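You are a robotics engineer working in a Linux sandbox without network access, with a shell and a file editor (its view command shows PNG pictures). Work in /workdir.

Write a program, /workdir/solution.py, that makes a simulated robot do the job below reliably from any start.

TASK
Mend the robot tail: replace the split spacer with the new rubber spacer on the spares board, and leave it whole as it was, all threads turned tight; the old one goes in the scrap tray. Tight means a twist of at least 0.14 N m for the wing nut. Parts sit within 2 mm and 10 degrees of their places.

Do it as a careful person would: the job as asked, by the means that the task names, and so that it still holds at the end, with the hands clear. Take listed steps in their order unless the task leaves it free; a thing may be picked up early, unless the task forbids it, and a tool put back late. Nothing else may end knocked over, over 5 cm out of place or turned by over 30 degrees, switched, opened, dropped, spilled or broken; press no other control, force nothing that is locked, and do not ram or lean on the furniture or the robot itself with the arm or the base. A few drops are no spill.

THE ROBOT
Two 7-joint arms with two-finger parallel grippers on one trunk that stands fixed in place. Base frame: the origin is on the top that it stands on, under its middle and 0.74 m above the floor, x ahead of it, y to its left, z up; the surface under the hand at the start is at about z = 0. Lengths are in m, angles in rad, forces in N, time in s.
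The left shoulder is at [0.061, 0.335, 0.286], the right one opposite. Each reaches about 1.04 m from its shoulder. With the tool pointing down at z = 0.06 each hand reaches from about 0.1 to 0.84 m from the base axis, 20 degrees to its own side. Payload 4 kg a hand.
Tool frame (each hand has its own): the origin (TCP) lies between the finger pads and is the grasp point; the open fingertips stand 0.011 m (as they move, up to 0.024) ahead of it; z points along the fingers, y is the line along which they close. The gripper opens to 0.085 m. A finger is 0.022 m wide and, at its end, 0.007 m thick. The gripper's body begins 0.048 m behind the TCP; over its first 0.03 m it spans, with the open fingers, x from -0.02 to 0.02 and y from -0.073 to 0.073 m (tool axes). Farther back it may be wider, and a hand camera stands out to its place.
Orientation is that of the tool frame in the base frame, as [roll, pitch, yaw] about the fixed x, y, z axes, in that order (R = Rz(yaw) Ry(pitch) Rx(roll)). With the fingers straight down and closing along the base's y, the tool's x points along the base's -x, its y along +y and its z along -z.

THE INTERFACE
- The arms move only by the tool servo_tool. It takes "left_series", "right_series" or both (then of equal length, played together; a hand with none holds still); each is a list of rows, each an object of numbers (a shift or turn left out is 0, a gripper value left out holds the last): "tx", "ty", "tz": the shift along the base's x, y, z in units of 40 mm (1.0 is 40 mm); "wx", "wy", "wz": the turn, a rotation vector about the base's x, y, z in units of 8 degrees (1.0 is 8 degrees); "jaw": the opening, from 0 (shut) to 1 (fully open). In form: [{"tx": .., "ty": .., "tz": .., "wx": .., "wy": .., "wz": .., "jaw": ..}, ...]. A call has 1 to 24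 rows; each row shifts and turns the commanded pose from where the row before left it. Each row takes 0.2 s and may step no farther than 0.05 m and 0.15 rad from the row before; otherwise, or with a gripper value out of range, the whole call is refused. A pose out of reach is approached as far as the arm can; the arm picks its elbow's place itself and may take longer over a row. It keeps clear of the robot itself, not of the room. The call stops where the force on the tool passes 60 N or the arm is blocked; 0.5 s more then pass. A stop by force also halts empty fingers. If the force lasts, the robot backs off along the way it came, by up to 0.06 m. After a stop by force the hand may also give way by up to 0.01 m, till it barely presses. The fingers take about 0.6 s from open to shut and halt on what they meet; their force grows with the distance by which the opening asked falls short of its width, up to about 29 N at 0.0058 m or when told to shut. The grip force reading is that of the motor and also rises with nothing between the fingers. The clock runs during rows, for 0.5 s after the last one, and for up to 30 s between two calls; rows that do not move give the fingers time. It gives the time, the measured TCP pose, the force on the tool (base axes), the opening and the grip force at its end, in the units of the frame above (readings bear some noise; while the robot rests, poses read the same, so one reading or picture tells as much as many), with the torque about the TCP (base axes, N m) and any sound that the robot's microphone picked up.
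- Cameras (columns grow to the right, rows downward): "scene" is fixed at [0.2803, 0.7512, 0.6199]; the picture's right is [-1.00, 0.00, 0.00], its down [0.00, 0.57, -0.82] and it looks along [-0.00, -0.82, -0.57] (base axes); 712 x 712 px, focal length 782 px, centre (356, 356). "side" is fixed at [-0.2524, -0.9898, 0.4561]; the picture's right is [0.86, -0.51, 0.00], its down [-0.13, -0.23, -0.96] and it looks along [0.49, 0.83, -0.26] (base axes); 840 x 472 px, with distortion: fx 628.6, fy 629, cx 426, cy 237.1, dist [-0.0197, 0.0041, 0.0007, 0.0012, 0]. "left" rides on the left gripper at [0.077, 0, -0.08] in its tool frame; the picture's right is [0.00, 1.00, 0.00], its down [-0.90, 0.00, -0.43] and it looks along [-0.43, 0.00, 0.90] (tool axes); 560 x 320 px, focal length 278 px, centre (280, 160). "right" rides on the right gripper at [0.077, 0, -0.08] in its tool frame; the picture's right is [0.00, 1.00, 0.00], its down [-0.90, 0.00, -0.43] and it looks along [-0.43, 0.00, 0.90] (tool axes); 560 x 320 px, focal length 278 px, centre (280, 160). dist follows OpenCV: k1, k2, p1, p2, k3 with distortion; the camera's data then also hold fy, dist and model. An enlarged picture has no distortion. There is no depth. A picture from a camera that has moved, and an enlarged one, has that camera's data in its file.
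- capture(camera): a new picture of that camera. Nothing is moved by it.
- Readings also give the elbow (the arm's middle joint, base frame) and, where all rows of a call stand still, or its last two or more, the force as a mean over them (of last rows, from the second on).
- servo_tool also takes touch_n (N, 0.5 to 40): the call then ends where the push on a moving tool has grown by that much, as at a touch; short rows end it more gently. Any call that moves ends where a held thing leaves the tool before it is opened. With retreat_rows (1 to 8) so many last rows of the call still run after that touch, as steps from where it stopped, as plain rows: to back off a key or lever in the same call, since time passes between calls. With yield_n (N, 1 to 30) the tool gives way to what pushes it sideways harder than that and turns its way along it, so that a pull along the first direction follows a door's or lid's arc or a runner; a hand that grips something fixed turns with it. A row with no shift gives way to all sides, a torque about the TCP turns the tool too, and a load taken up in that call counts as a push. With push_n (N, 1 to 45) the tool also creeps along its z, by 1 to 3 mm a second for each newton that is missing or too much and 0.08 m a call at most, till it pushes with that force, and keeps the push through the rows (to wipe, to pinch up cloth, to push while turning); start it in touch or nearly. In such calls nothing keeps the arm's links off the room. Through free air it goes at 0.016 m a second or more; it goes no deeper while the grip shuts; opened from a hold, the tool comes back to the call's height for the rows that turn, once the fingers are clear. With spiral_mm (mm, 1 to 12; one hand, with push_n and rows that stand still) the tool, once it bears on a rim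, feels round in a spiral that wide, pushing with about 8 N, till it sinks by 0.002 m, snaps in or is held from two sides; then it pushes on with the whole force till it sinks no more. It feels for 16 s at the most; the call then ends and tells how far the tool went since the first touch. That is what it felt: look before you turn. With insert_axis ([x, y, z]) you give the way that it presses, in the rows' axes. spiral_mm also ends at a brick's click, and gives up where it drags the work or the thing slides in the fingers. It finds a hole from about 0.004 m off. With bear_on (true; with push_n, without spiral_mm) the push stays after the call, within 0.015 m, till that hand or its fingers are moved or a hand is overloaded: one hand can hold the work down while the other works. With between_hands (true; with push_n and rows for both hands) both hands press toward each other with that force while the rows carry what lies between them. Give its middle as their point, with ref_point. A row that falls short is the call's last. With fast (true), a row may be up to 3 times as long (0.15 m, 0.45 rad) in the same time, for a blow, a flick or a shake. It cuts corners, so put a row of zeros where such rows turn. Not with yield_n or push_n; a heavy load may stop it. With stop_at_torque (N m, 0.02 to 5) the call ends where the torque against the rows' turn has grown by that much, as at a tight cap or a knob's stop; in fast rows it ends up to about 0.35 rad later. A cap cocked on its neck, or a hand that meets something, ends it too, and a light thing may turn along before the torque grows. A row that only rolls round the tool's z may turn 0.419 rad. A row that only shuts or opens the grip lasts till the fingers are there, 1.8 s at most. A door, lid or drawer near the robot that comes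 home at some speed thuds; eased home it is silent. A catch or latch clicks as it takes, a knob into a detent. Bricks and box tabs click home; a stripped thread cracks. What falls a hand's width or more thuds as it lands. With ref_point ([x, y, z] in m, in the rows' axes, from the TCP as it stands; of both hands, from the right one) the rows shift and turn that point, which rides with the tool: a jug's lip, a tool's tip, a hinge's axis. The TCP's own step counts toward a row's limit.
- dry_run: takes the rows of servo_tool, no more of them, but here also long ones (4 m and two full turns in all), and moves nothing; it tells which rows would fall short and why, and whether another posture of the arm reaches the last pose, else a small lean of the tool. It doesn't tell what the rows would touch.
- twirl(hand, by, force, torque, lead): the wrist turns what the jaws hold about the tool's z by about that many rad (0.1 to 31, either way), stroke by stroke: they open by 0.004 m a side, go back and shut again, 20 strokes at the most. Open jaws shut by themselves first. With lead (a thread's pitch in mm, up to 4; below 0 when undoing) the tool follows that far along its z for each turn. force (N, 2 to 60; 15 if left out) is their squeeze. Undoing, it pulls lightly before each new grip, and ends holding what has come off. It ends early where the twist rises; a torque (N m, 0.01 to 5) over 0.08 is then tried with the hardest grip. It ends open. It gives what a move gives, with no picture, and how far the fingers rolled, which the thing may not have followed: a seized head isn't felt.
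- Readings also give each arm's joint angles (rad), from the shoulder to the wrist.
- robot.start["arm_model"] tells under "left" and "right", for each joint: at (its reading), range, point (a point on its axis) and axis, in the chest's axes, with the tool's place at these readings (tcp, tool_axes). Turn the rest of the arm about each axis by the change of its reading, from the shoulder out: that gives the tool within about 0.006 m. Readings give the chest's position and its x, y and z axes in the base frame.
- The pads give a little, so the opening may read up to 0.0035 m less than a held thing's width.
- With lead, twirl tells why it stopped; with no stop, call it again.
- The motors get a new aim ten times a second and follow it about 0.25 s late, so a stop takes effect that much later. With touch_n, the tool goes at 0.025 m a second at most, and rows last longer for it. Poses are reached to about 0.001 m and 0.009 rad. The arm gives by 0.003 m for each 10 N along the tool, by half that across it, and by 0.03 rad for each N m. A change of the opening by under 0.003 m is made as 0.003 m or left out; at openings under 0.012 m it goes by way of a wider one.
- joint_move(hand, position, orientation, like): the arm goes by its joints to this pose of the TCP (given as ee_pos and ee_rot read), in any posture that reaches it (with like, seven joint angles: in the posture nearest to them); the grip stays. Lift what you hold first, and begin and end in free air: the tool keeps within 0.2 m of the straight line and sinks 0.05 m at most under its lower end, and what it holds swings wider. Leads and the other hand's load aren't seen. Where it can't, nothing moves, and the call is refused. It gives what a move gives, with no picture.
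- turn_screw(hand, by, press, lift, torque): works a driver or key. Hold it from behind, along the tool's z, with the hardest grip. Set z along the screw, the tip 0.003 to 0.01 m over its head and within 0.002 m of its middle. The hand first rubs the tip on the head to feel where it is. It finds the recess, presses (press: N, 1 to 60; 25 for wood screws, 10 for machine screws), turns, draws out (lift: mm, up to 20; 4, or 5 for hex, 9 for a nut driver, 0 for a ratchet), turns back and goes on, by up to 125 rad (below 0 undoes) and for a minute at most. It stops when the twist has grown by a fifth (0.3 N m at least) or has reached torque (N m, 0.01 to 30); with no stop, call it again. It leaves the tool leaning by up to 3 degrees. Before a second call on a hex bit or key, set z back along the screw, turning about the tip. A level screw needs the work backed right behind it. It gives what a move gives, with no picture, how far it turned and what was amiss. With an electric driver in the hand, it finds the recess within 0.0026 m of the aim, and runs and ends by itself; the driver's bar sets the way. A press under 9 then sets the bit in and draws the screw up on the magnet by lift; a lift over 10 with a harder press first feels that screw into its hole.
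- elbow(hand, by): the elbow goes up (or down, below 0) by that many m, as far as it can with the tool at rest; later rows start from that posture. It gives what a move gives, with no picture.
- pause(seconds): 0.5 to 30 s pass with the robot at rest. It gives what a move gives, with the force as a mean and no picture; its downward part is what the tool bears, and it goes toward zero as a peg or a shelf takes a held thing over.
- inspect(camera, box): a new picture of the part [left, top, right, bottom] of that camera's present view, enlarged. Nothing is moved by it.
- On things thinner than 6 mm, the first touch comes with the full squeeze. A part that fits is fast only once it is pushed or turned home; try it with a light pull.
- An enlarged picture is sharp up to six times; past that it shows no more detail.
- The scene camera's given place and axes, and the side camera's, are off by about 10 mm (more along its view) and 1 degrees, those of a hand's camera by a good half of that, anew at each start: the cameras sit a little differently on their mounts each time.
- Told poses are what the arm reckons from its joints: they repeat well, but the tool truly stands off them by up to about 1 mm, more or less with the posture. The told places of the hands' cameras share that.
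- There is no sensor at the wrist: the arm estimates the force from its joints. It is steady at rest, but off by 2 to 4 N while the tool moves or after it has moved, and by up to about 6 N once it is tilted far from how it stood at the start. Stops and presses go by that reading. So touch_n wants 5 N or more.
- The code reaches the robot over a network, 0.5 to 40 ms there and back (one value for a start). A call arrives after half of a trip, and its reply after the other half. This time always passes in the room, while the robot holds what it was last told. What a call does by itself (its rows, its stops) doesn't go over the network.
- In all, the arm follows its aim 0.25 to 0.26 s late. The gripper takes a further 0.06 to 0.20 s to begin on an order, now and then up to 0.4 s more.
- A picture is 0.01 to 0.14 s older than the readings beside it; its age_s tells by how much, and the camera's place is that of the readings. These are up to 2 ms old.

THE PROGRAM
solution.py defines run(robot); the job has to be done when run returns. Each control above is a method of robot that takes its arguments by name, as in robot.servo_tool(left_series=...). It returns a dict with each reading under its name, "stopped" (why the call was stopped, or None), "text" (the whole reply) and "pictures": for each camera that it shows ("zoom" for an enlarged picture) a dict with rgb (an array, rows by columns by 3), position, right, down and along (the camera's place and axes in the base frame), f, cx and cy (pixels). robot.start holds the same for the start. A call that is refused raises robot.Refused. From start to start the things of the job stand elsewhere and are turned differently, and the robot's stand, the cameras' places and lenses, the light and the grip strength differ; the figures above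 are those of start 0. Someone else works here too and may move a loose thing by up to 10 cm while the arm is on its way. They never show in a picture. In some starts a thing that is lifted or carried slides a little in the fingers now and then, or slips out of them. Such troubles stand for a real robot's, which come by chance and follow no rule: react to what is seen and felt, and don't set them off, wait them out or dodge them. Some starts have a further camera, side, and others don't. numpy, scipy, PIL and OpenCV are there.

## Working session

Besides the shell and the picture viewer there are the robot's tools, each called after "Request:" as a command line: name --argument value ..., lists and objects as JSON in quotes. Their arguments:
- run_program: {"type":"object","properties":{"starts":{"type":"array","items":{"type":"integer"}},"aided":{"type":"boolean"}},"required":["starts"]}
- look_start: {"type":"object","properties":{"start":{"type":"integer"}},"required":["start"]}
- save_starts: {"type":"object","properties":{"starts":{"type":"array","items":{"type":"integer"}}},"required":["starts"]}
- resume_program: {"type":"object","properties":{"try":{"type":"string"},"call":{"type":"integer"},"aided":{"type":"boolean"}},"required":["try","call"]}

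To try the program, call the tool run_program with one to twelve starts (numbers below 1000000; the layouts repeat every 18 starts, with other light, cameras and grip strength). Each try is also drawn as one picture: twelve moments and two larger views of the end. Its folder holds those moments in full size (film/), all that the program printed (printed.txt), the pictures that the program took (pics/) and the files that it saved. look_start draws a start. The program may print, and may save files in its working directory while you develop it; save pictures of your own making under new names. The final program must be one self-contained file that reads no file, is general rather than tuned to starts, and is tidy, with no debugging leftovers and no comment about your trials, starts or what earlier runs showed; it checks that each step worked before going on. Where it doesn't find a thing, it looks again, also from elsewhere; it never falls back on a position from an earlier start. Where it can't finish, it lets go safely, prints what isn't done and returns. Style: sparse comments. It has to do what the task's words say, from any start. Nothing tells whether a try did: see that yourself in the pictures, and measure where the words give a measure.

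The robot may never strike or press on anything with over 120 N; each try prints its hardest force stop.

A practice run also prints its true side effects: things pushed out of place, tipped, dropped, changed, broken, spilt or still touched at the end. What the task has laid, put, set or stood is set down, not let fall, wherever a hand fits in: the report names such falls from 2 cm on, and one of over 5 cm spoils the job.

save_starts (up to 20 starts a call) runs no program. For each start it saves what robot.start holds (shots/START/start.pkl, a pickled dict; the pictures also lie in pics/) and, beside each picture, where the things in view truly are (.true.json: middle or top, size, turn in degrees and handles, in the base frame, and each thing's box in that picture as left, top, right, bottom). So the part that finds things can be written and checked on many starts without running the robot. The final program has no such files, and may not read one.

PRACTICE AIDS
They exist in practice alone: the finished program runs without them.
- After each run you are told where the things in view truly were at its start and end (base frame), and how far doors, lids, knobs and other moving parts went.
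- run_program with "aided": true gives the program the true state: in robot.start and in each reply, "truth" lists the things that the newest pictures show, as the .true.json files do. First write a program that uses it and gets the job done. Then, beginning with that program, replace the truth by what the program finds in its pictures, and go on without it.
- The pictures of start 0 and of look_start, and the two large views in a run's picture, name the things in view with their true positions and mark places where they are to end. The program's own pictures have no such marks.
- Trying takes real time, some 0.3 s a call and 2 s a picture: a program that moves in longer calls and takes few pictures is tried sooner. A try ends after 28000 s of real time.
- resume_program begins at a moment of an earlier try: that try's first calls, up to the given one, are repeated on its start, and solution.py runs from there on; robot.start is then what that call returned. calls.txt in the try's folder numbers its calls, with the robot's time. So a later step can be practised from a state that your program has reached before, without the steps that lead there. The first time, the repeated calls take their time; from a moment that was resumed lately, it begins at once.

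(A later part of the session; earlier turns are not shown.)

Request:
run_program --starts '[101,102,103,104,1001,1002,1003,1004,2001,2002,2003,2004]' --aided true

```text
start 101: the program ran to its end; ended at 501 s after 1588 calls; force stops 0; side effects: none; picture: runs/022_start101/film.png
truly, at the start (base frame, m): tail stand middle [0.292, 0.117, 0.088], turned -93.0 degrees; tail segment middle [0.291, 0.111, 0.036], turned -93.0 degrees; rubber spacer middle [0.292, 0.117, 0.049], turned -93.0 degrees; tail segment middle [0.291, 0.111, 0.062], turned -93.0 degrees; rubber spacer middle [0.292, 0.117, 0.075], turned -93.0 degrees; tail segment middle [0.291, 0.111, 0.088], turned -93.0 degrees; rubber spacer middle [0.349, 0.316, 0.011], turned 60.0 degrees; tail segment middle [0.291, 0.111, 0.113], turned -93.0 degrees; rubber spacer middle [0.292, 0.117, 0.126], turned -93.0 degrees; tail segment middle [0.291, 0.111, 0.139], turned -93.0 degrees; wing nut middle [0.292, 0.117, 0.157], turned -93.0 degrees; tail tip middle [0.292, 0.117, 0.184], turned -93.0 degrees; split spacer middle [0.292, 0.117, 0.101], turned -93.0 degrees; scrap tray top [0.319, -0.117, 0.004], turned -125.0 degrees; tail leaflet middle [0.515, 0.029, 0.133], turned -86.0 degrees; scrap tray middle [0.319, -0.117, 0.015], turned -125.0 degrees
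truly, at the end (base frame, m): tail stand middle [0.292, 0.117, 0.088], turned -93.0 degrees; tail segment middle [0.291, 0.111, 0.036], turned -93.0 degrees; rubber spacer middle [0.291, 0.117, 0.049], turned -93.0 degrees; tail segment middle [0.291, 0.111, 0.062], turned -93.0 degrees; rubber spacer middle [0.291, 0.117, 0.075], turned -93.0 degrees; tail segment middle [0.291, 0.111, 0.088], turned -93.0 degrees; rubber spacer middle [0.349, 0.316, 0.011], turned 60.0 degrees; tail segment middle [0.136, -0.014, 0.008], turned -90.0 degrees; rubber spacer middle [0.356, -0.004, 0.005], turned -105.0 degrees; tail segment middle [0.193, -0.043, 0.008], turned -90.0 degrees; wing nut middle [0.18, 0.04, 0.008], turned 16.0 degrees; tail tip middle [0.268, -0.016, 0.017], turned -90.0 degrees; split spacer middle [0.32, -0.117, 0.009], turned -95.0 degrees; scrap tray top [0.319, -0.117, 0.004], turned -125.0 degrees; scrap tray middle [0.319, -0.117, 0.015], turned -125.0 degrees; tail leaflet middle [0.515, 0.029, 0.133], turned -86.0 degrees
Stopped: the new spacer is not to be found. Not done: fit the new spacer; fit the second segment; fit the top spacer; fit the top segment; fit the wing nut; tighten the wing nut; fit the tip.

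start 102: the program ran to its end; ended at 970 s after 653 calls; force stops 0; side effects: none; picture: runs/022_start102/film.png
truly, at the start (base frame, m): tail stand middle [0.276, 0.035, 0.088], turned -127.0 degrees; tail segment middle [0.272, 0.03, 0.036], turned -127.0 degrees; rubber spacer middle [0.276, 0.035, 0.049], turned -127.0 degrees; tail segment middle [0.272, 0.03, 0.062], turned -127.0 degrees; rubber spacer middle [0.276, 0.035, 0.075], turned -127.0 degrees; tail segment middle [0.272, 0.03, 0.088], turned -127.0 degrees; rubber spacer middle [0.3, 0.294, 0.013], turned -78.0 degrees; tail segment middle [0.272, 0.03, 0.113], turned -127.0 degrees; rubber spacer middle [0.276, 0.035, 0.126], turned -127.0 degrees; tail segment middle [0.272, 0.029, 0.139], turned -127.0 degrees; wing nut middle [0.276, 0.035, 0.157], turned -127.0 degrees; tail tip middle [0.276, 0.035, 0.184], turned -127.0 degrees; split spacer middle [0.276, 0.035, 0.101], turned -127.0 degrees; scrap tray top [0.346, -0.18, 0.004], turned -56.0 degrees; tail leaflet middle [0.481, 0.132, 0.133], turned -90.0 degrees; scrap tray middle [0.346, -0.18, 0.015], turned -56.0 degrees
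truly, at the end (base frame, m): tail stand middle [0.277, 0.036, 0.088], turned -129.0 degrees; tail segment middle [0.273, 0.031, 0.036], turned -129.0 degrees; rubber spacer middle [0.277, 0.036, 0.049], turned -129.0 degrees; tail segment middle [0.273, 0.031, 0.062], turned -129.0 degrees; rubber spacer middle [0.277, 0.036, 0.075], turned -129.0 degrees; tail segment middle [0.273, 0.031, 0.088], turned -129.0 degrees; rubber spacer middle [0.277, 0.035, 0.101], turned -56.0 degrees; tail segment middle [0.273, 0.031, 0.114], turned -129.0 degrees; rubber spacer middle [0.278, 0.035, 0.127], turned -114.0 degrees; tail segment middle [0.273, 0.03, 0.14], turned -129.0 degrees; wing nut middle [0.277, 0.036, 0.155], turned -126.0 degrees; tail tip middle [0.277, 0.036, 0.183], turned -115.0 degrees; split spacer middle [0.346, -0.18, 0.009], turned 154.0 degrees; scrap tray top [0.347, -0.18, 0.004], turned -56.0 degrees; tail leaflet middle [0.481, 0.132, 0.133], turned -90.0 degrees; scrap tray middle [0.347, -0.18, 0.015], turned -56.0 degrees

start 103: the program ran to its end; ended at 932 s after 621 calls; force stops 0; side effects: none; picture: runs/022_start103/film.png
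truly, at the start (base frame, m): tail stand middle [0.263, -0.058, 0.088], turned -125.0 degrees; tail segment middle [0.259, -0.063, 0.036], turned -125.0 degrees; rubber spacer middle [0.263, -0.058, 0.049], turned -125.0 degrees; tail segment middle [0.259, -0.063, 0.062], turned -125.0 degrees; rubber spacer middle [0.263, -0.058, 0.075], turned -125.0 degrees; tail segment middle [0.259, -0.063, 0.088], turned -125.0 degrees; rubber spacer middle [0.214, 0.171, 0.013], turned -17.0 degrees; tail segment middle [0.259, -0.063, 0.113], turned -125.0 degrees; rubber spacer middle [0.263, -0.058, 0.126], turned -125.0 degrees; tail segment middle [0.259, -0.064, 0.139], turned -125.0 degrees; wing nut middle [0.263, -0.058, 0.157], turned -125.0 degrees; tail tip middle [0.263, -0.058, 0.184], turned -125.0 degrees; split spacer middle [0.263, -0.058, 0.101], turned -125.0 degrees; scrap tray top [0.211, -0.225, 0.004], turned -105.0 degrees; tail leaflet middle [0.481, 0.012, 0.133], turned -89.0 degrees; scrap tray middle [0.211, -0.225, 0.015], turned -105.0 degrees
truly, at the end (base frame, m): tail stand middle [0.263, -0.058, 0.088], turned -129.0 degrees; tail segment middle [0.259, -0.063, 0.036], turned -129.0 degrees; rubber spacer middle [0.263, -0.058, 0.049], turned -129.0 degrees; tail segment middle [0.259, -0.063, 0.062], turned -129.0 degrees; rubber spacer middle [0.263, -0.058, 0.075], turned -129.0 degrees; tail segment middle [0.259, -0.063, 0.088], turned -129.0 degrees; rubber spacer middle [0.264, -0.058, 0.101], turned -24.0 degrees; tail segment middle [0.259, -0.063, 0.114], turned -129.0 degrees; rubber spacer middle [0.263, -0.058, 0.127], turned -51.0 degrees; tail segment middle [0.259, -0.064, 0.14], turned -129.0 degrees; wing nut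 middle [0.263, -0.058, 0.155], turned 114.0 degrees; tail tip middle [0.263, -0.058, 0.183], turned -145.0 degrees; split spacer middle [0.21, -0.225, 0.009], turned -60.0 degrees; scrap tray top [0.211, -0.225, 0.004], turned -105.0 degrees; tail leaflet middle [0.481, 0.012, 0.133], turned -89.0 degrees; scrap tray middle [0.211, -0.225, 0.015], turned -105.0 degrees

start 104: the program ran to its end; ended at 950 s after 631 calls; force stops 0; side effects: none; picture: runs/022_start104/film.png
truly, at the start (base frame, m): tail stand middle [0.354, 0.008, 0.088], turned -152.0 degrees; tail segment middle [0.349, 0.005, 0.036], turned -152.0 degrees; rubber spacer middle [0.354, 0.008, 0.049], turned -152.0 degrees; tail segment middle [0.349, 0.005, 0.062], turned -152.0 degrees; rubber spacer middle [0.354, 0.008, 0.075], turned -152.0 degrees; tail segment middle [0.349, 0.005, 0.088], turned -152.0 degrees; rubber spacer middle [0.315, 0.329, 0.011], turned 52.0 degrees; tail segment middle [0.349, 0.005, 0.113], turned -152.0 degrees; rubber spacer middle [0.354, 0.008, 0.126], turned -152.0 degrees; tail segment middle [0.349, 0.004, 0.139], turned -152.0 degrees; wing nut middle [0.354, 0.008, 0.157], turned -152.0 degrees; tail tip middle [0.354, 0.008, 0.184], turned -152.0 degrees; split spacer middle [0.354, 0.008, 0.101], turned -152.0 degrees; tail leaflet middle [0.565, -0.02, 0.133], turned -93.0 degrees; scrap tray middle [0.323, -0.197, 0.015], turned -69.0 degrees; spares board middle [0.35, 0.271, 0.004], turned -106.0 degrees
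truly, at the end (base frame, m): tail stand middle [0.357, 0.007, 0.088], turned -153.0 degrees; tail segment middle [0.351, 0.004, 0.036], turned -153.0 degrees; rubber spacer middle [0.357, 0.007, 0.049], turned -154.0 degrees; tail segment middle [0.351, 0.004, 0.062], turned -154.0 degrees; rubber spacer middle [0.357, 0.007, 0.075], turned -154.0 degrees; tail segment middle [0.351, 0.004, 0.088], turned -154.0 degrees; rubber spacer middle [0.357, 0.006, 0.101], turned 19.0 degrees; tail segment middle [0.351, 0.004, 0.114], turned -154.0 degrees; rubber spacer middle [0.357, 0.006, 0.127], turned 141.0 degrees; tail segment middle [0.351, 0.003, 0.14], turned -154.0 degrees; wing nut middle [0.357, 0.007, 0.155], turned -146.0 degrees; tail tip middle [0.357, 0.007, 0.183], turned -125.0 degrees; split spacer middle [0.322, -0.197, 0.009], turned -66.0 degrees; tail leaflet middle [0.565, -0.02, 0.133], turned -93.0 degrees; scrap tray middle [0.323, -0.197, 0.015], turned -69.0 degrees; spares board middle [0.35, 0.271, 0.004], turned -106.0 degrees

start 1001: the program ran to its end; ended at 271 s after 217 calls; force stops 0; side effects: none; picture: runs/022_start1001/film.png
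truly, at the start (base frame, m): tail stand middle [0.292, 0.117, 0.088], turned -93.0 degrees; tail segment middle [0.291, 0.111, 0.036], turned -93.0 degrees; rubber spacer middle [0.292, 0.117, 0.049], turned -93.0 degrees; tail segment middle [0.291, 0.111, 0.062], turned -93.0 degrees; rubber spacer middle [0.292, 0.117, 0.075], turned -93.0 degrees; tail segment middle [0.291, 0.111, 0.088], turned -93.0 degrees; rubber spacer middle [0.349, 0.316, 0.011], turned 60.0 degrees; tail segment middle [0.291, 0.111, 0.113], turned -93.0 degrees; rubber spacer middle [0.292, 0.117, 0.126], turned -93.0 degrees; tail segment middle [0.291, 0.111, 0.139], turned -93.0 degrees; wing nut middle [0.292, 0.117, 0.157], turned -93.0 degrees; tail tip middle [0.292, 0.117, 0.184], turned -93.0 degrees; split spacer middle [0.292, 0.117, 0.101], turned -93.0 degrees; scrap tray top [0.319, -0.117, 0.004], turned -125.0 degrees; tail leaflet middle [0.515, 0.029, 0.133], turned -86.0 degrees; scrap tray middle [0.319, -0.117, 0.015], turned -125.0 degrees
truly, at the end (base frame, m): tail stand middle [0.292, 0.117, 0.088], turned -93.0 degrees; tail segment middle [0.291, 0.111, 0.036], turned -93.0 degrees; rubber spacer middle [0.292, 0.117, 0.049], turned -93.0 degrees; tail segment middle [0.291, 0.111, 0.062], turned -93.0 degrees; rubber spacer middle [0.292, 0.117, 0.075], turned -93.0 degrees; tail segment middle [0.291, 0.111, 0.088], turned -93.0 degrees; rubber spacer middle [0.349, 0.316, 0.011], turned 60.0 degrees; tail segment middle [0.291, 0.111, 0.113], turned -93.0 degrees; rubber spacer middle [0.292, 0.117, 0.126], turned -93.0 degrees; tail segment middle [0.291, 0.11, 0.139], turned -93.0 degrees; wing nut middle [0.292, 0.117, 0.157], turned -93.0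 degrees; tail tip middle [0.342, 0.116, 0.031], turned 178.0 degrees; split spacer middle [0.292, 0.117, 0.101], turned -93.0 degrees; scrap tray top [0.319, -0.117, 0.004], turned -125.0 degrees; scrap tray middle [0.319, -0.117, 0.015], turned -125.0 degrees; tail leaflet middle [0.515, 0.029, 0.133], turned -86.0 degrees
Stopped: the tip is not to be found. Not done: drop; drop; drop.

start 1002: the program ran to its end; ended at 490 s after 407 calls; force stops 0; side effects: none; picture: runs/022_start1002/film.png
truly, at the start (base frame, m): tail stand middle [0.276, 0.035, 0.088], turned -127.0 degrees; tail segment middle [0.272, 0.03, 0.036], turned -127.0 degrees; rubber spacer middle [0.276, 0.035, 0.049], turned -127.0 degrees; tail segment middle [0.272, 0.03, 0.062], turned -127.0 degrees; rubber spacer middle [0.276, 0.035, 0.075], turned -127.0 degrees; tail segment middle [0.272, 0.03, 0.088], turned -127.0 degrees; rubber spacer middle [0.3, 0.294, 0.013], turned -78.0 degrees; tail segment middle [0.272, 0.03, 0.113], turned -127.0 degrees; rubber spacer middle [0.276, 0.035, 0.126], turned -127.0 degrees; tail segment middle [0.272, 0.03, 0.139], turned -127.0 degrees; wing nut middle [0.276, 0.035, 0.157], turned -127.0 degrees; tail tip middle [0.276, 0.035, 0.184], turned -127.0 degrees; split spacer middle [0.276, 0.035, 0.101], turned -127.0 degrees; scrap tray top [0.346, -0.18, 0.004], turned -56.0 degrees; tail leaflet middle [0.481, 0.132, 0.133], turned -90.0 degrees; scrap tray middle [0.346, -0.18, 0.015], turned -56.0 degrees
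truly, at the end (base frame, m): tail stand middle [0.276, 0.035, 0.088], turned -127.0 degrees; tail segment middle [0.272, 0.03, 0.036], turned -127.0 degrees; rubber spacer middle [0.276, 0.035, 0.049], turned -127.0 degrees; tail segment middle [0.272, 0.03, 0.062], turned -127.0 degrees; rubber spacer middle [0.276, 0.035, 0.075], turned -127.0 degrees; tail segment middle [0.272, 0.03, 0.088], turned -127.0 degrees; rubber spacer middle [0.3, 0.294, 0.013], turned -78.0 degrees; tail segment middle [0.272, 0.03, 0.113], turned -127.0 degrees; rubber spacer middle [0.276, 0.035, 0.126], turned -127.0 degrees; tail segment middle [0.272, 0.03, 0.139], turned -127.0 degrees; wing nut middle [0.276, 0.035, 0.157], turned -127.0 degrees; tail tip middle [0.303, 0.077, 0.031], turned 119.0 degrees; split spacer middle [0.276, 0.035, 0.101], turned -127.0 degrees; scrap tray top [0.346, -0.18, 0.004], turned -56.0 degrees; scrap tray middle [0.346, -0.18, 0.015], turned -56.0 degrees; tail leaflet middle [0.481, 0.132, 0.133], turned -90.0 degrees
Stopped: the tip is not to be found. Not done: drop.

start 1003: the program ran to its end; ended at 130 s after 121 calls; force stops 0; side effects: none; picture: runs/022_start1003/film.png
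truly, at the start (base frame, m): tail stand middle [0.263, -0.058, 0.088], turned -125.0 degrees; tail segment middle [0.259, -0.064, 0.036], turned -125.0 degrees; rubber spacer middle [0.263, -0.058, 0.049], turned -125.0 degrees; tail segment middle [0.259, -0.064, 0.062], turned -125.0 degrees; rubber spacer middle [0.263, -0.058, 0.075], turned -125.0 degrees; tail segment middle [0.259, -0.064, 0.088], turned -125.0 degrees; rubber spacer middle [0.214, 0.171, 0.013], turned -17.0 degrees; tail segment middle [0.259, -0.064, 0.113], turned -125.0 degrees; rubber spacer middle [0.263, -0.058, 0.126], turned -125.0 degrees; tail segment middle [0.259, -0.064, 0.139], turned -125.0 degrees; wing nut middle [0.263, -0.058, 0.157], turned -125.0 degrees; tail tip middle [0.263, -0.058, 0.184], turned -125.0 degrees; split spacer middle [0.263, -0.058, 0.101], turned -125.0 degrees; scrap tray top [0.211, -0.225, 0.004], turned -105.0 degrees; tail leaflet middle [0.481, 0.011, 0.133], turned -89.0 degrees; scrap tray middle [0.211, -0.225, 0.015], turned -105.0 degrees
truly, at the end (base frame, m): tail stand middle [0.263, -0.058, 0.088], turned -125.0 degrees; tail segment middle [0.259, -0.064, 0.036], turned -125.0 degrees; rubber spacer middle [0.263, -0.058, 0.049], turned -125.0 degrees; tail segment middle [0.259, -0.064, 0.062], turned -125.0 degrees; rubber spacer middle [0.263, -0.058, 0.075], turned -125.0 degrees; tail segment middle [0.259, -0.064, 0.088], turned -125.0 degrees; rubber spacer middle [0.214, 0.171, 0.013], turned -17.0 degrees; tail segment middle [0.259, -0.064, 0.113], turned -125.0 degrees; rubber spacer middle [0.263, -0.058, 0.126], turned -125.0 degrees; tail segment middle [0.259, -0.064, 0.139], turned -125.0 degrees; wing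 nut middle [0.263, -0.058, 0.157], turned -125.0 degrees; tail tip middle [0.267, -0.108, 0.031], turned -103.0 degrees; split spacer middle [0.263, -0.058, 0.101], turned -125.0 degrees; scrap tray top [0.211, -0.225, 0.004], turned -105.0 degrees; scrap tray middle [0.211, -0.225, 0.015], turned -105.0 degrees; tail leaflet middle [0.481, 0.011, 0.133], turned -89.0 degrees
Stopped: the tip is not to be found. Not done: drop; drop; drop; drop.

start 1004: the program ran to its end; ended at 458 s after 386 calls; force stops 0; side effects: none; picture: runs/022_start1004/film.png
truly, at the start (base frame, m): tail stand middle [0.354, 0.007, 0.088], turned -152.0 degrees; tail segment middle [0.349, 0.004, 0.036], turned -152.0 degrees; rubber spacer middle [0.354, 0.007, 0.049], turned -152.0 degrees; tail segment middle [0.349, 0.004, 0.062], turned -152.0 degrees; rubber spacer middle [0.354, 0.007, 0.075], turned -152.0 degrees; tail segment middle [0.349, 0.004, 0.088], turned -152.0 degrees; rubber spacer middle [0.315, 0.329, 0.011], turned 52.0 degrees; tail segment middle [0.349, 0.004, 0.113], turned -152.0 degrees; rubber spacer middle [0.354, 0.007, 0.126], turned -152.0 degrees; tail segment middle [0.349, 0.004, 0.139], turned -152.0 degrees; wing nut middle [0.354, 0.007, 0.157], turned -152.0 degrees; tail tip middle [0.354, 0.007, 0.184], turned -152.0 degrees; split spacer middle [0.354, 0.007, 0.101], turned -152.0 degrees; scrap tray top [0.323, -0.197, 0.004], turned -69.0 degrees; spares board middle [0.35, 0.27, 0.004], turned -106.0 degrees; tail leaflet middle [0.565, -0.02, 0.133], turned -93.0 degrees
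truly, at the end (base frame, m): tail stand middle [0.354, 0.007, 0.088], turned -152.0 degrees; tail segment middle [0.349, 0.004, 0.036], turned -152.0 degrees; rubber spacer middle [0.354, 0.007, 0.049], turned -152.0 degrees; tail segment middle [0.349, 0.004, 0.062], turned -152.0 degrees; rubber spacer middle [0.354, 0.007, 0.075], turned -152.0 degrees; tail segment middle [0.349, 0.004, 0.088], turned -152.0 degrees; rubber spacer middle [0.315, 0.329, 0.011], turned 52.0 degrees; tail segment middle [0.349, 0.004, 0.113], turned -152.0 degrees; rubber spacer middle [0.354, 0.007, 0.126], turned -152.0 degrees; tail segment middle [0.349, 0.004, 0.139], turned -152.0 degrees; wing nut middle [0.354, 0.007, 0.157], turned -152.0 degrees; tail tip middle [0.382, 0.051, 0.031], turned 12.0 degrees; split spacer middle [0.354, 0.007, 0.101], turned -152.0 degrees; scrap tray top [0.323, -0.197, 0.004], turned -69.0 degrees; scrap tray middle [0.323, -0.197, 0.015], turned -69.0 degrees; tail leaflet middle [0.565, -0.02, 0.133], turned -93.0 degrees
Stopped: the tip is not to be found. Not done: drop; drop.

start 2001: the program ran to its end; ended at 1229 s after 928 calls; force stops 0; side effects: none; picture: runs/022_start2001/film.png
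truly, at the start (base frame, m): tail stand middle [0.213, -0.012, 0.088], turned -54.0 degrees; tail segment middle [0.217, -0.018, 0.036], turned -54.0 degrees; rubber spacer middle [0.213, -0.012, 0.049], turned -54.0 degrees; tail segment middle [0.217, -0.018, 0.062], turned -54.0 degrees; rubber spacer middle [0.213, -0.012, 0.075], turned -54.0 degrees; tail segment middle [0.217, -0.018, 0.088], turned -54.0 degrees; rubber spacer middle [0.254, 0.266, 0.01], turned -6.0 degrees; tail segment middle [0.217, -0.018, 0.113], turned -54.0 degrees; rubber spacer middle [0.213, -0.012, 0.126], turned -54.0 degrees; tail segment middle [0.217, -0.018, 0.139], turned -54.0 degrees; wing nut middle [0.213, -0.012, 0.157], turned -54.0 degrees; tail tip middle [0.213, -0.012, 0.184], turned -54.0 degrees; split spacer middle [0.213, -0.012, 0.101], turned -54.0 degrees; scrap tray top [0.253, -0.201, 0.004], turned -108.0 degrees; tail leaflet middle [0.501, 0.092, 0.133], turned -96.0 degrees; scrap tray middle [0.253, -0.201, 0.015], turned -108.0 degrees
truly, at the end (base frame, m): tail stand middle [0.213, -0.012, 0.088], turned -54.0 degrees; tail segment middle [0.217, -0.018, 0.036], turned -54.0 degrees; rubber spacer middle [0.213, -0.012, 0.049], turned -54.0 degrees; tail segment middle [0.217, -0.018, 0.062], turned -54.0 degrees; rubber spacer middle [0.213, -0.012, 0.075], turned -54.0 degrees; tail segment middle [0.217, -0.018, 0.088], turned -54.0 degrees; rubber spacer middle [0.254, 0.266, 0.01], turned -6.0 degrees; tail segment middle [0.217, -0.018, 0.113], turned -54.0 degrees; rubber spacer middle [0.213, -0.012, 0.126], turned -54.0 degrees; tail segment middle [0.217, -0.018, 0.139], turned -54.0 degrees; wing nut middle [0.285, 0.147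, 0.008], turned 172.0 degrees; tail tip middle [0.312, 0.08, 0.017], turned -75.0 degrees; split spacer middle [0.213, -0.012, 0.101], turned -54.0 degrees; tail leaflet middle [0.501, 0.092, 0.133], turned -96.0 degrees; spares board middle [0.297, 0.31, 0.004], turned -61.0 degrees
Stopped: the fingers missed the wing nut. Not done: drop; drop.

start 2002: the program ran to its end; ended at 305 s after 188 calls; force stops 0; side effects: none; picture: runs/022_start2002/film.png
truly, at the start (base frame, m): tail stand middle [0.205, -0.075, 0.088], turned 180.0 degrees; tail segment middle [0.198, -0.075, 0.036], turned 180.0 degrees; rubber spacer middle [0.205, -0.075, 0.049], turned 180.0 degrees; tail segment middle [0.198, -0.075, 0.062], turned 180.0 degrees; rubber spacer middle [0.205, -0.075, 0.075], turned 180.0 degrees; tail segment middle [0.198, -0.075, 0.088], turned 180.0 degrees; rubber spacer middle [0.208, 0.138, 0.013], turned 30.0 degrees; tail segment middle [0.198, -0.075, 0.113], turned 180.0 degrees; rubber spacer middle [0.205, -0.075, 0.126], turned 180.0 degrees; tail segment middle [0.198, -0.075, 0.139], turned 180.0 degrees; wing nut middle [0.205, -0.075, 0.157], turned 180.0 degrees; tail tip middle [0.205, -0.075, 0.184], turned 180.0 degrees; split spacer middle [0.205, -0.075, 0.101], turned 180.0 degrees; scrap tray top [0.214, -0.354, 0.004], turned -114.0 degrees; tail leaflet middle [0.434, -0.121, 0.133], turned -93.0 degrees; scrap tray middle [0.214, -0.354, 0.015], turned -114.0 degrees
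truly, at the end (base frame, m): tail stand middle [0.205, -0.075, 0.088], turned -180.0 degrees; tail segment middle [0.198, -0.075, 0.036], turned -180.0 degrees; rubber spacer middle [0.205, -0.075, 0.049], turned -180.0 degrees; tail segment middle [0.198, -0.075, 0.062], turned -180.0 degrees; rubber spacer middle [0.205, -0.075, 0.075], turned -180.0 degrees; tail segment middle [0.198, -0.075, 0.088], turned -180.0 degrees; rubber spacer middle [0.208, 0.138, 0.013], turned 30.0 degrees; tail segment middle [0.198, -0.075, 0.113], turned -180.0 degrees; rubber spacer middle [0.205, -0.075, 0.126], turned -180.0 degrees; tail segment middle [0.198, -0.075, 0.139], turned -180.0 degrees; wing nut middle [0.176, -0.21, 0.008], turned -103.0 degrees; tail tip middle [0.257, -0.201, 0.017], turned 180.0 degrees; split spacer middle [0.205, -0.075, 0.101], turned -180.0 degrees; scrap tray top [0.214, -0.354, 0.004], turned -114.0 degrees; scrap tray middle [0.214, -0.354, 0.015], turned -114.0 degrees; tail leaflet middle [0.434, -0.121, 0.133], turned -93.0 degrees
Stopped: stopped in row 5 (left hand): the held thing left the tool; the commanded pose is now the measured one. Not done: drop; drop; drop.

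start 2003: the program ran to its end; ended at 1121 s after 870 calls; force stops 0; side effects: none; picture: runs/022_start2003/film.png
truly, at the start (base frame, m): tail stand middle [0.27, -0.021, 0.088], turned -114.0 degrees; tail segment middle [0.267, -0.027, 0.036], turned -114.0 degrees; tail segment middle [0.267, -0.027, 0.062], turned -114.0 degrees; rubber spacer middle [0.27, -0.021, 0.075], turned -114.0 degrees; tail segment middle [0.267, -0.027, 0.088], turned -114.0 degrees; rubber spacer middle [0.337, 0.286, 0.013], turned 116.0 degrees; tail segment middle [0.267, -0.027, 0.113], turned -114.0 degrees; rubber spacer middle [0.27, -0.021, 0.126], turned -114.0 degrees; tail segment middle [0.268, -0.027, 0.139], turned -114.0 degrees; wing nut middle [0.27, -0.021, 0.157], turned -114.0 degrees; tail tip middle [0.27, -0.021, 0.184], turned -114.0 degrees; split spacer middle [0.27, -0.021, 0.101], turned -114.0 degrees; scrap tray top [0.27, -0.215, 0.004], turned -97.0 degrees; tail leaflet middle [0.494, -0.015, 0.133], turned -87.0 degrees; scrap tray middle [0.27, -0.215, 0.015], turned -97.0 degrees; spares board middle [0.296, 0.276, 0.004], turned -73.0 degrees
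truly, at the end (base frame, m): tail stand middle [0.27, -0.019, 0.088], turned -112.0 degrees; tail segment middle [0.268, -0.025, 0.036], turned -112.0 degrees; tail segment middle [0.268, -0.025, 0.062], turned -112.0 degrees; rubber spacer middle [0.27, -0.019, 0.075], turned -112.0 degrees; tail segment middle [0.268, -0.025, 0.088], turned -112.0 degrees; rubber spacer middle [0.337, 0.286, 0.013], turned 116.0 degrees; tail segment middle [0.268, -0.025, 0.113], turned -112.0 degrees; rubber spacer middle [0.27, -0.019, 0.126], turned -112.0 degrees; tail segment middle [0.268, -0.025, 0.139], turned -112.0 degrees; wing nut middle [0.14, -0.057, 0.007], turned 17.0 degrees; tail tip middle [0.296, 0.112, 0.017], turned -120.0 degrees; split spacer middle [0.27, -0.019, 0.101], turned -112.0 degrees; scrap tray top [0.27, -0.215, 0.004], turned -97.0 degrees; scrap tray middle [0.27, -0.215, 0.015], turned -97.0 degrees; tail leaflet middle [0.494, -0.015, 0.133], turned -87.0 degrees
Stopped: the fingers missed the wing nut. Not done: drop; drop; drop.

start 2004: the program ran to its end; ended at 1063 s after 817 calls; force stops 0; side effects: none; picture: runs/022_start2004/film.png
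truly, at the start (base frame, m): tail stand middle [0.283, -0.132, 0.088], turned -84.0 degrees; tail segment middle [0.284, -0.138, 0.036], turned -84.0 degrees; rubber spacer middle [0.283, -0.132, 0.049], turned -84.0 degrees; tail segment middle [0.284, -0.138, 0.062], turned -84.0 degrees; rubber spacer middle [0.283, -0.132, 0.075], turned -84.0 degrees; tail segment middle [0.284, -0.138, 0.088], turned -84.0 degrees; rubber spacer middle [0.324, 0.198, 0.013], turned 162.0 degrees; tail segment middle [0.284, -0.138, 0.113], turned -84.0 degrees; rubber spacer middle [0.283, -0.132, 0.126], turned -84.0 degrees; tail segment middle [0.284, -0.138, 0.139], turned -84.0 degrees; wing nut middle [0.283, -0.132, 0.157], turned -84.0 degrees; tail tip middle [0.283, -0.132, 0.184], turned -84.0 degrees; split spacer middle [0.283, -0.132, 0.101], turned -84.0 degrees; scrap tray top [0.294, -0.354, 0.004], turned -107.0 degrees; tail leaflet middle [0.481, -0.105, 0.133], turned -86.0 degrees; scrap tray middle [0.294, -0.354, 0.015], turned -107.0 degrees
truly, at the end (base frame, m): tail stand middle [0.283, -0.132, 0.088], turned -84.0 degrees; tail segment middle [0.284, -0.138, 0.036], turned -84.0 degrees; rubber spacer middle [0.283, -0.132, 0.049], turned -84.0 degrees; tail segment middle [0.284, -0.138, 0.062], turned -84.0 degrees; rubber spacer middle [0.283, -0.132, 0.075], turned -84.0 degrees; tail segment middle [0.284, -0.138, 0.088], turned -84.0 degrees; rubber spacer middle [0.324, 0.198, 0.013], turned 162.0 degrees; tail segment middle [0.284, -0.138, 0.113], turned -84.0 degrees; rubber spacer middle [0.283, -0.132, 0.126], turned -84.0 degrees; tail segment middle [0.284, -0.138, 0.139], turned -84.0 degrees; wing nut middle [0.148, -0.17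, 0.006], turned -39.0 degrees; tail tip middle [0.16, -0.077, 0.017], turned -90.0 degrees; split spacer middle [0.283, -0.132, 0.101], turned -84.0 degrees; spares board middle [0.284, 0.151, 0.004], turned -83.0 degrees
Stopped: no clear pose is in reach. Not done: drop; drop.
```

```bash
cd /workdir; grep -a -A24 "bring new spacer" runs/022_start101/out.txt | cut -c1-220; for s in 102 103 104; do echo == $s; grep -a -E "MISHAP|tighten|pressed|STOP" runs/022_start$s/out.txt | cut -c1-160;  grep -a "  lag" runs/022_start$s/out.txt | tail -6 | cut -c1-100; done
```

```text
  449 === bring new spacer put_on
  449    dry left hand would fall short: row 2 (row 2: joint 6 at its end (1 is at the shoulder); short by 0.009 m and 0.017 rad; another posture of the arm reache
  449    dry left hand would fall short: row 2 (row 2: joint 6 at its end (1 is at the shoulder); short by 0.009 m and 0.017 rad; another posture of the arm reache
  449    dry left hand would fall short: row 2 (row 2: joint 6 at its end (1 is at the shoulder); short by 0.009 m and 0.017 rad; another posture of the arm reache
  449    dry left hand would fall short: row 2 (row 2: joint 6 at its end (1 is at the shoulder); short by 0.009 m and 0.017 rad; another posture of the arm reache
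  449    dry left hand would fall short: row 2 (row 2: joint 6 at its end (1 is at the shoulder); short by 0.009 m and 0.017 rad; another posture of the arm reache
  449    dry left hand would fall short: row 2 (row 2: joint 6 at its end (1 is at the shoulder); short by 0.009 m and 0.017 rad; another posture of the arm reache
  449    dry left hand would fall short: row 2 (row 2: joint 6 at its end (1 is at the shoulder); short by 0.009 m and 0.017 rad; another posture of the arm reache
  449    dry left hand would fall short: row 2 (row 2: joint 6 at its end (1 is at the shoulder); short by 0.009 m and 0.017 rad; another posture of the arm reache
  449    dry left hand would fall short: row 2 (row 2: joint 6 at its end (1 is at the shoulder); short by 0.009 m and 0.017 rad; another posture of the arm reache
  449    dry left hand would fall short: row 2 (row 2: joint 6 at its end (1 is at the shoulder); short by 0.009 m and 0.017 rad; another posture of the arm reache
  449    dry left hand would fall short: row 2 (row 2: joint 6 at its end (1 is at the shoulder); short by 0.009 m and 0.017 rad; another posture of the arm reache
  449    dry left hand would fall short: row 2 (row 2: joint 6 at its end (1 is at the shoulder); short by 0.009 m and 0.017 rad; another posture of the arm reache
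  449    dry left hand would fall short: row 2 (row 2: joint 6 at its end (1 is at the shoulder); short by 0.009 m and 0.017 rad; another posture of the arm reache
  449    dry left hand would fall short: row 2 (row 2: joint 6 at its end (1 is at the shoulder); short by 0.009 m and 0.017 rad; another posture of the arm reache
  449    dry left hand would fall short: row 2 (row 2: joint 6 at its end (1 is at the shoulder); short by 0.009 m and 0.017 rad; another posture of the arm reache
  449    dry left hand would fall short: row 2 (row 2: joint 6 at its end (1 is at the shoulder); short by 0.009 m and 0.017 rad; another posture of the arm reache
  449    dry left hand would fall short: row 2 (row 2: joint 6 at its end (1 is at the shoulder); short by 0.009 m and 0.017 rad; another posture of the arm reache
  449    dry left hand would fall short: row 2 (row 2: joint 6 at its end (1 is at the shoulder); short by 0.009 m and 0.017 rad; another posture of the arm reache
  449    dry left hand would fall short: row 2 (row 2: joint 6 at its end (1 is at the shoulder); short by 0.009 m and 0.017 rad; another posture of the arm reache
  449    dry left hand would fall short: row 2 (row 2: joint 6 at its end (1 is at the shoulder); short by 0.009 m and 0.017 rad; another posture of the arm reache
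  449    dry left hand would fall short: row 2 (row 2: joint 6 at its end (1 is at the shoulder); short by 0.009 m and 0.017 rad; another posture of the arm reache
  449    dry left hand would fall short: row 2 (row 2: joint 6 at its end (1 is at the shoulder); short by 0.009 m and 0.017 rad; another posture of the arm reache
  449    dry left hand would fall short: row 2 (row 2: joint 6 at its end (1 is at the shoulder); short by 0.009 m and 0.017 rad; another posture of the arm reache
  449    dry left hand would fall short: row 2 (row 2: joint 6 at its end (1 is at the shoulder); short by 0.009 m and 0.017 rad; another posture of the arm reache
== 102
  539 MISHAP Mishap('the fingers missed the top segment') 
  938 tighten 0.36 6.199 1.403
  966 pressed -0.0001 [-3.4,2.8,15.9] , 0.0002], [0.0, 1.0, 0.0], [-0.0002, 0.0, 1.0]] heard: snap
  890   lag [-0.2844,-0.0047] -0.21
  891   lag [-0.4862,-0.05] -0.04
  914   lag [-0.141,-0.03] 0.08
  915   lag [0.2396,-0.1572] -0.26
  917   lag [1.3401,-0.1716] 0.32
  918   lag [11.3251,-0.038] -0.01
== 103
  352    STOP stopped in row 2 (left hand): the held thing left the tool; the commanded pose is now the measured one
  354 MISHAP Mishap('stopped in row 2 (left hand): the held thing left the tool; the commanded pose is now the measured one') 
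  888 tighten 0.23 5.686 -0.0536
  902 tighten 0.31 5.056 -0.0002
  928 pressed 0.0006 [-0.7,4.6,14.5] , 0.0001], [0.0, 1.0, 0.0], [-0.0001, 0.0, 1.0]] heard: snap
  858   lag [-0.9339,-0.0445] 0.05
  859   lag [-0.9816,0.061] 0.12
  861   lag [-0.9658,0.0991] 0.11
  862   lag [-0.885,-0.0231] 0.09
  864   lag [-1.3004,-0.4955] 0.12
  865   lag [0.587,-4.3765] 0.25
== 104
  518 MISHAP Mishap('the fingers missed the top spacer') 
  917 tighten 0.25 9.252 0.0432
  946 pressed 0 [-3.1,-0.2,15.1] , 0.0002], [0.0, 1.0, 0.0], [-0.0002, 0.0, 1.0]] heard: snap
  887   lag [-0.0759,-0.009] 0.11
  890   lag [0.6561,0.0405] 0.2
  891   lag [0.9787,-0.3371] -0.02
  892   lag [-0.8308,-1.3371] -0.09
  894   lag [-0.6509,-1.422] 0.22
  895   lag [0.5135,-3.5722] 0.07
```

```bash
cd /workdir; for s in 1001 1002 1003 1004; do echo == $s; grep -a -E "DROP|RECOV|MISHAP|gripped|fetched|set down|STOP" runs/022_start$s/out.txt | cut -c1-150 | tail -n +3; done
```

```text
== 1001
   86 gripped tip 0.0176 30.7 [0.0001,0.0002,0.0005] [0.1,-0.9,1.2]
   96 === DROP tip r 0.004 a -134.7 [-0.2091,-0.0218,0.009] 90 [0.082, 0.096, 0.009]
  118 gripped tip 0.0179 30.9 [0.0004,0.0007,-0.0014] [-0.5,-1.0,8.4]
  133 set down tip 0.0001 [-0.1,1.2,1.8]
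  154 gripped tip 0.0176 30.8 [-0.0002,-0.0001,-0.0001] [0.9,-0.6,1.4]
  172 set down tip 0.0005 [-1.3,-1.9,6.2]
  189 gripped tip 0.0176 30.7 [0.0001,-0.0001,-0.0002] [0.6,0.0,3.0]
  201 set down tip 0 [0.0,0.6,3.3]
  204 === RECOVERED
  215 gripped tip 0.0176 31.1 [-0.0007,0.0005,-0.0005] [2.4,0.8,1.1]
  224 === DROP tip r 0.05 a -0.2919 [0.0507,-0.0012,0.031] 0 [0.342, 0.116, 0.031]
  245 MISHAP Mishap('the tip is not to be found') 
  267 MISHAP Mishap('the tip is not to be found') 
== 1002
   77 gripped tip 0.0179 32 [0.0006,-0.0007,-0.0011] [1.6,-0.3,1.7]
   87 === DROP tip r 0.025 a -142.1 [-0.1252,-0.0832,0.009] 90 [0.151, -0.048, 0.009]
  110 gripped tip 0.0179 32.2 [-0.0002,0.0003,-0.0004] [2.3,0.9,2.0]
  128 set down tip -0.0001 [2.0,2.0,3.0]
  146 gripped tip 0.0177 31.7 [-0.0005,0.0004,0.0] [-0.1,-1.0,0.5]
  158 set down tip 0.0002 [0.9,-0.8,2.4]
  160 === RECOVERED
  172 gripped tip 0.0177 31.8 [0.0003,-0.0002,0.0] [2.0,-1.3,0.7]
  180 === DROP tip r 0.05 a -120.7 [-0.0119,-0.1292,0.009] 90 [0.265, -0.094, 0.009]
  200 gripped tip 0.0177 32.1 [-0.0005,0.0,0.0001] [0.0,1.5,1.0]
  218 set down tip -0.0011 [0.1,0.6,0.3]
  240 gripped tip 0.0179 32.2 [-0.0002,-0.0003,0.0004] [1.7,1.0,2.4]
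  258 set down tip 0.0008 [3.1,-0.9,5.0]
  277 gripped tip 0.0179 32.2 [-0.0005,-0.0007,0.0004] [-0.6,-0.7,-0.4]
  289 set down tip 0.0002 [0.8,-0.9,1.0]
  292 === RECOVERED
  301 gripped tip 0.0177 32 [-0.0,0.0003,-0.0008] [1.0,-0.7,-0.5]
  311 === DROP tip r 0.012 a 78.2 [-0.1299,0.1488,0.009] 90 [0.147, 0.184, 0.009]
  334 gripped tip 0.0177 31.7 [-0.0006,0.0002,-0.0005] [0.3,-1.5,-1.1]
  349 set down tip -0.0014 [0.3,1.0,1.0]
  370 gripped tip 0.0177 31.8 [-0.0004,-0.0001,0.0002] [3.4,0.3,0.6]
  388 set down tip 0.0005 [3.7,2.8,4.4]
  407 gripped tip 0.0177 32.8 [-0.0002,-0.0003,-0.0002] [0.8,0.5,-0.8]
  419 set down tip 0.0006 [2.6,0.2,0.5]
  422 === RECOVERED
  433 gripped tip 0.0177 32 [0.0005,0.0009,0.0006] [0.0,-0.8,1.8]
  443 === DROP tip r 0.05 a 57.41 [0.0269,0.0421,0.031] 0 [0.303, 0.077, 0.031]
  464 MISHAP Mishap('the tip is not to be found') 
  486 MISHAP Mishap('the tip is not to be found') 
== 1003
   71 gripped tip 0.0176 33.9 [0.0008,-0.0002,-0.0006] [-0.3,-1.4,0.2]
   81 === DROP tip r 0.05 a -84.85 [0.004,-0.0499,0.031] 0 [0.267, -0.108, 0.031]
  103 MISHAP Mishap('the tip is not to be found') 
  126 MISHAP Mishap('the tip is not to be found') 
== 1004
   78 gripped tip 0.018 32.6 [0.0005,-0.0,0.0007] [0.8,1.6,0.8]
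   88 === DROP tip r 0.025 a -51.72 [0.0839,-0.1588,0.009] 90 [0.438, -0.151, 0.009]
  116 fetched tip 0.0349
  150 gripped tip 0.018 32.5 [0.0,-0.0001,0.0001] [0.3,0.3,1.5]
  164 set down tip -0.0005 [-0.7,0.7,2.7]
  178 gripped tip 0.018 33.3 [-0.0001,0.0002,0.0004] [-2.2,1.2,1.2]
  194 set down tip 0 [0.9,0.4,2.2]
  215 gripped tip 0.0176 32.9 [0.0003,0.0001,-0.0001] [-0.5,-0.3,0.2]
  227 set down tip -0.0008 [-0.7,0.3,0.3]
  230 === RECOVERED
  240 gripped tip 0.0176 32.5 [0.0004,-0.0009,0.0008] [0.0,0.3,0.2]
  250 === DROP tip r 0.1 a 35.32 [0.0807,0.0573,0.017] 0 [0.435, 0.066, 0.017]
  275 fetched tip 0.0176
  311 gripped tip 0.0176 33.1 [-0.0003,-0.0004,0.0003] [0.5,0.3,0.9]
  323 set down tip -0.001 [1.3,2.0,2.7]
  338 gripped tip 0.018 32.6 [-0.0001,-0.0006,-0.0004] [-0.5,0.8,0.8]
  355 set down tip 0.0003 [-0.1,1.4,0.9]
  375 gripped tip 0.0176 33 [-0.0002,0.0002,-0.0005] [-1.3,0.0,1.9]
  387 set down tip -0.0005 [0.2,0.9,1.3]
  389 === RECOVERED
  400 gripped tip 0.0176 33.3 [0.0,0.0005,-0.0008] [-0.6,1.0,3.5]
  409 === DROP tip r 0.05 a 59.2 [0.0277,0.0423,0.031] 0 [0.382, 0.051, 0.031]
  430 MISHAP Mishap('the tip is not to be found') 
  454 MISHAP Mishap('the tip is not to be found') 
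```

```bash
cd /workdir; grep -a -B12 -A1 "bring new spacer" runs/022_start101/out.txt | cut -c1-220; grep -a -v "   dry" runs/022_start101/out.txt | tail -22 | cut -c1-200; grep -a -c "   dry" runs/0{20,22}*/out.txt; tail -3 runs/022_start101/calls.txt
```

```text
  406 set down second segment 0.001 [1.9,-0.3,2.1]
  409 fit second segment True 0.7515 0 [0.1364,-0.0074,0.0007] [0.2942,-0.3115] -90.16 err [0.4,0.1,0.7] yaw -90.0 tilt 0
  409 === bring split spacer scrap
  415 fit split spacer True 0.6919 0.0006 [0.292,0.1168,0.0962] [0.0545,-0.1737] -93.07 err [1.0,-0.2,0.2] yaw -93.0 tilt 0
  427 gripped split spacer 0.0319 12.7 [0.0003,0.0003,0.0003] [2.0,2.6,0.7]
  432 drawn True [3.3,1.1,0.2]  0.0], [0.0, 1.0, 0.0], [0.0, 0.0, 1.0]]
  438 tray [0.3199,-0.1174] [0.1112,0.0922] 54.92
  442    fits [0.3758,0.725,0.3044,0.6212]
  442 fit split spacer True 0.725 0.0071 [0.3208,-0.1177,0.0534] [-2.6487,2.6048] 129.7 err [0.6,-0.5,0.4] yaw -95.0 tilt 4
  442 hold split spacer [0.0007,0.0001,-0.0001] [-0.089,3.1666,0.0]
  447 set down split spacer 0.0005 [1.5,0.3,1.9]
  449 fit split spacer True 0.8202 0.0062 [0.3205,-0.1176,0.0046] [0.0742,-0.2547] 129.8 err [0.5,-0.7,0.6] yaw -95.0 tilt 0
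  449 === bring new spacer put_on
  449    dry left hand would fall short: row 2 (row 2: joint 6 at its end (1 is at the shoulder); short by 0.009 m and 0.017 rad; another posture of the arm reache
  427 gripped split spacer 0.0319 12.7 [0.0003,0.0003,0.0003] [2.0,2.6,0.7]
  432 drawn True [3.3,1.1,0.2]  0.0], [0.0, 1.0, 0.0], [0.0, 0.0, 1.0]]
  438 tray [0.3199,-0.1174] [0.1112,0.0922] 54.92
  442    fits [0.3758,0.725,0.3044,0.6212]
  442 fit split spacer True 0.725 0.0071 [0.3208,-0.1177,0.0534] [-2.6487,2.6048] 129.7 err [0.6,-0.5,0.4] yaw -95.0 tilt 4
  442 hold split spacer [0.0007,0.0001,-0.0001] [-0.089,3.1666,0.0]
  447 set down split spacer 0.0005 [1.5,0.3,1.9]
  449 fit split spacer True 0.8202 0.0062 [0.3205,-0.1176,0.0046] [0.0742,-0.2547] 129.8 err [0.5,-0.7,0.6] yaw -95.0 tilt 0
  449 === bring new spacer put_on
  449 MISHAP NoRoom('no clear pose is in reach') 
  458    >> ['left hand out of reach, approached as far as the arm can: row 4 (row 4: joint 6 at its end (1 is at the shoulder); short by 0.005 m and 0.0 rad)']
  460 MISHAP Mishap('the new spacer is not to be found') 
  465    >> ['left hand out of reach, approached as far as the arm can: row 4 (row 4: joint 6 at its end (1 is at the shoulder); short by 0.003 m and 0.017 rad)']
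  466 MISHAP Mishap('the new spacer is not to be found') 
  471    >> ['left hand out of reach, approached as far as the arm can: row 4 (row 4: joint 6 at its end (1 is at the shoulder); short by 0.004 m and 0.017 rad)']
  472 MISHAP Mishap('the new spacer is not to be found') 
  479 MISHAP Mishap('the new spacer is not to be found') 
  484 MISHAP Mishap('the new spacer is not to be found') 
  489 MISHAP Mishap('the new spacer is not to be found') 
  494 MISHAP Mishap('the new spacer is not to be found') 
  499 GIVE UP Mishap('the new spacer is not to be found')
  501 END
runs/020_start1/out.txt:3
runs/020_start10/out.txt:0
runs/020_start11/out.txt:0
runs/020_start13/out.txt:0
runs/020_start14/out.txt:0
runs/020_start16/out.txt:0
runs/020_start5/out.txt:0
runs/020_start8/out.txt:0
runs/022_start1001/out.txt:0
runs/022_start1002/out.txt:5
runs/022_start1003/out.txt:0
runs/022_start1004/out.txt:0
runs/022_start101/out.txt:1275
runs/022_start102/out.txt:0
runs/022_start103/out.txt:0
runs/022_start104/out.txt:0
runs/022_start2001/out.txt:24
runs/022_start2002/out.txt:0
runs/022_start2003/out.txt:54
runs/022_start2004/out.txt:62
1586 498.4 s pause
1587 499.1 s servo_tool
1588 500.9 s servo_tool
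```

```bash
cd /workdir; for s in 2001 2002 2003 2004; do echo == $s; grep -a -E "DROP|RECOV|MISHAP|gripped|fetched|set down|STOP" runs/022_start$s/out.txt | cut -c1-130 | tail -n +5 | head -24; done
```

```text
== 2001
  309 gripped wing nut 0.034 32.7 [-0.0001,0.0,-0.0002] [-1.0,-1.1,1.1]
  319 === DROP wing nut r 0.004 a 66.75 [-0.1495,0.1138,0.008] 0 [0.064, 0.101, 0.008]
  343 gripped wing nut 0.034 31.8 [-0.0,-0.0006,-0.0001] [-0.4,-0.4,0.8]
  357 set down wing nut 0.0003 [0.5,-0.5,1.3]
  371 gripped wing nut 0.034 32.7 [-0.0001,-0.0001,-0.0] [-0.6,0.4,0.9]
  383 set down wing nut 0.0006 [0.3,-1.0,1.1]
  385 === RECOVERED
  395 gripped wing nut 0.034 32.6 [0.0002,-0.0,-0.0001] [0.7,0.2,-0.9]
  404 === DROP wing nut r 0.1 a -148.2 [-0.0431,-0.0566,0.006] 127 [0.171, -0.07, 0.006]
  429 fetched wing nut 0.0155
  466 gripped wing nut 0.0344 32.3 [0.0003,0.0002,-0.0008] [-1.7,-0.8,-0.8]
  481 set down wing nut -0.0031 [1.8,-0.7,2.0]
  506 fetched wing nut 0.0155
  534 MISHAP NoRoom('no clear pose is in reach') 
  570 fetched wing nut 0.0172
  597 MISHAP NoRoom('no clear pose is in reach') 
  627 gripped wing nut 0.034 33.1 [0.0,-0.0001,-0.0025] [-0.1,-0.3,4.5]
  642 set down wing nut -0.0008 [0.3,0.6,0.4]
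  669 fetched wing nut 0.0147
  704 gripped wing nut 0.0336 32.7 [0.0004,-0.0006,-0.0023] [1.6,0.4,5.4]
  720 set down wing nut -0.0002 [0.1,-0.2,1.2]
  743 gripped wing nut 0.0229 33 [0.001,-0.0003,-0.0024] [-0.7,0.0,4.4]
  743 MISHAP Mishap('the fingers missed the wing nut') 
  778 fetched wing nut 0.0151
== 2002
  286 gripped wing nut 0.0341 23.7 [0.0002,-0.0005,0.0001] [-0.2,0.7,0.2]
  287    STOP stopped in row 5 (left hand): the held thing left the tool; the commanded pose is now the measured one
== 2003
  310 gripped wing nut 0.034 30 [-0.0002,0.0003,0.0002] [-1.0,0.9,-2.0]
  325 set down wing nut 0.0002 [-2.7,1.3,0.1]
  336 gripped wing nut 0.034 30.5 [0.0002,0.0002,0.0001] [-1.4,0.4,-1.0]
  346 === DROP wing nut r 0.025 a -50.19 [0.0439,-0.0975,0.006] 127 [0.314, -0.116, 0.006]
  375 gripped wing nut 0.034 29.7 [-0.0003,0.0,-0.0002] [-0.7,1.6,-0.6]
  392 MISHAP NoRoom('no clear pose is in reach') 
  422 gripped wing nut 0.034 30 [-0.0002,0.0002,-0.002] [-1.0,1.3,4.9]
  436 set down wing nut -0.0006 [-0.5,1.5,-1.0]
  496 fetched wing nut 0.0101
  531 gripped wing nut 0.0344 29.8 [-0.0002,0.0004,-0.0] [-1.5,1.1,-0.7]
  546 set down wing nut 0.0002 [0.5,1.9,-1.3]
  571 fetched wing nut 0.0173
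  597 MISHAP NoRoom('no clear pose is in reach') 
  632 fetched wing nut 0.0167
  658 MISHAP NoRoom('no clear pose is in reach') 
  707 fetched wing nut 0.0173
  733 MISHAP NoRoom('no clear pose is in reach') 
  763 gripped wing nut 0.034 29.5 [-0.0007,-0.0027,-0.0037] [1.8,-1.3,7.5]
  778 set down wing nut -0.0039 [-1.0,1.2,-1.2]
  803 fetched wing nut 0.0167
  837 gripped wing nut 0.034 30 [0.0003,-0.0,-0.0021] [-0.9,2.8,1.7]
  851 set down wing nut -0.0018 [0.5,0.9,-0.6]
  869 fetched wing nut 0.0151
  905 gripped wing nut 0.0337 29.5 [-0.0001,0.0006,-0.0003] [-0.5,0.6,-0.7]
== 2004
  294 gripped wing nut 0.0341 30.7 [0.0001,0.0005,0.0001] [0.9,3.3,-1.6]
  303 === DROP wing nut r 0.025 a 130 [-0.1651,0.1289,0.008] 0 [0.118, -0.002, 0.008]
  326 gripped wing nut 0.0341 30.5 [0.0,0.0,0.0004] [2.0,2.5,0.3]
  340 set down wing nut -0.0003 [0.0,2.9,3.2]
  343 === RECOVERED
  354 gripped wing nut 0.0341 30.8 [0.0002,-0.0001,-0.0002] [0.0,1.9,-2.1]
  364 === DROP wing nut r 0.025 a 143.6 [-0.0963,0.0545,0.007] 90 [0.187, -0.077, 0.007]
  390 fetched wing nut 0.0152
  413 MISHAP NoRoom('no clear pose is in reach') 
  467 fetched wing nut 0.0152
  508 gripped wing nut 0.0133 30.4 [0.003,-0.0012,-0.0052] [1.0,2.8,9.0]
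  508 MISHAP Mishap('the fingers missed the wing nut') 
  545 gripped wing nut 0.0341 30.8 [0.0004,-0.0008,-0.0001] [0.9,0.6,-2.3]
  561 set down wing nut -0.0004 [2.1,1.7,4.5]
  590 gripped wing nut 0.0341 30.8 [0.0007,-0.0005,-0.0012] [0.0,1.8,2.1]
  604 MISHAP NoRoom('no clear pose is in reach') 
  636 fetched wing nut 0.0152
  677 gripped wing nut 0.0232 30 [0.0004,-0.0008,-0.0019] [2.5,1.1,3.6]
  677 MISHAP Mishap('the fingers missed the wing nut') 
  712 fetched wing nut 0.0149
  740 MISHAP NoRoom('no clear pose is in reach') 
  773 fetched wing nut 0.0149
  810 gripped wing nut 0.0232 30.7 [0.0006,0.0,-0.0018] [1.7,1.1,2.3]
  810 MISHAP Mishap('the fingers missed the wing nut') 
```

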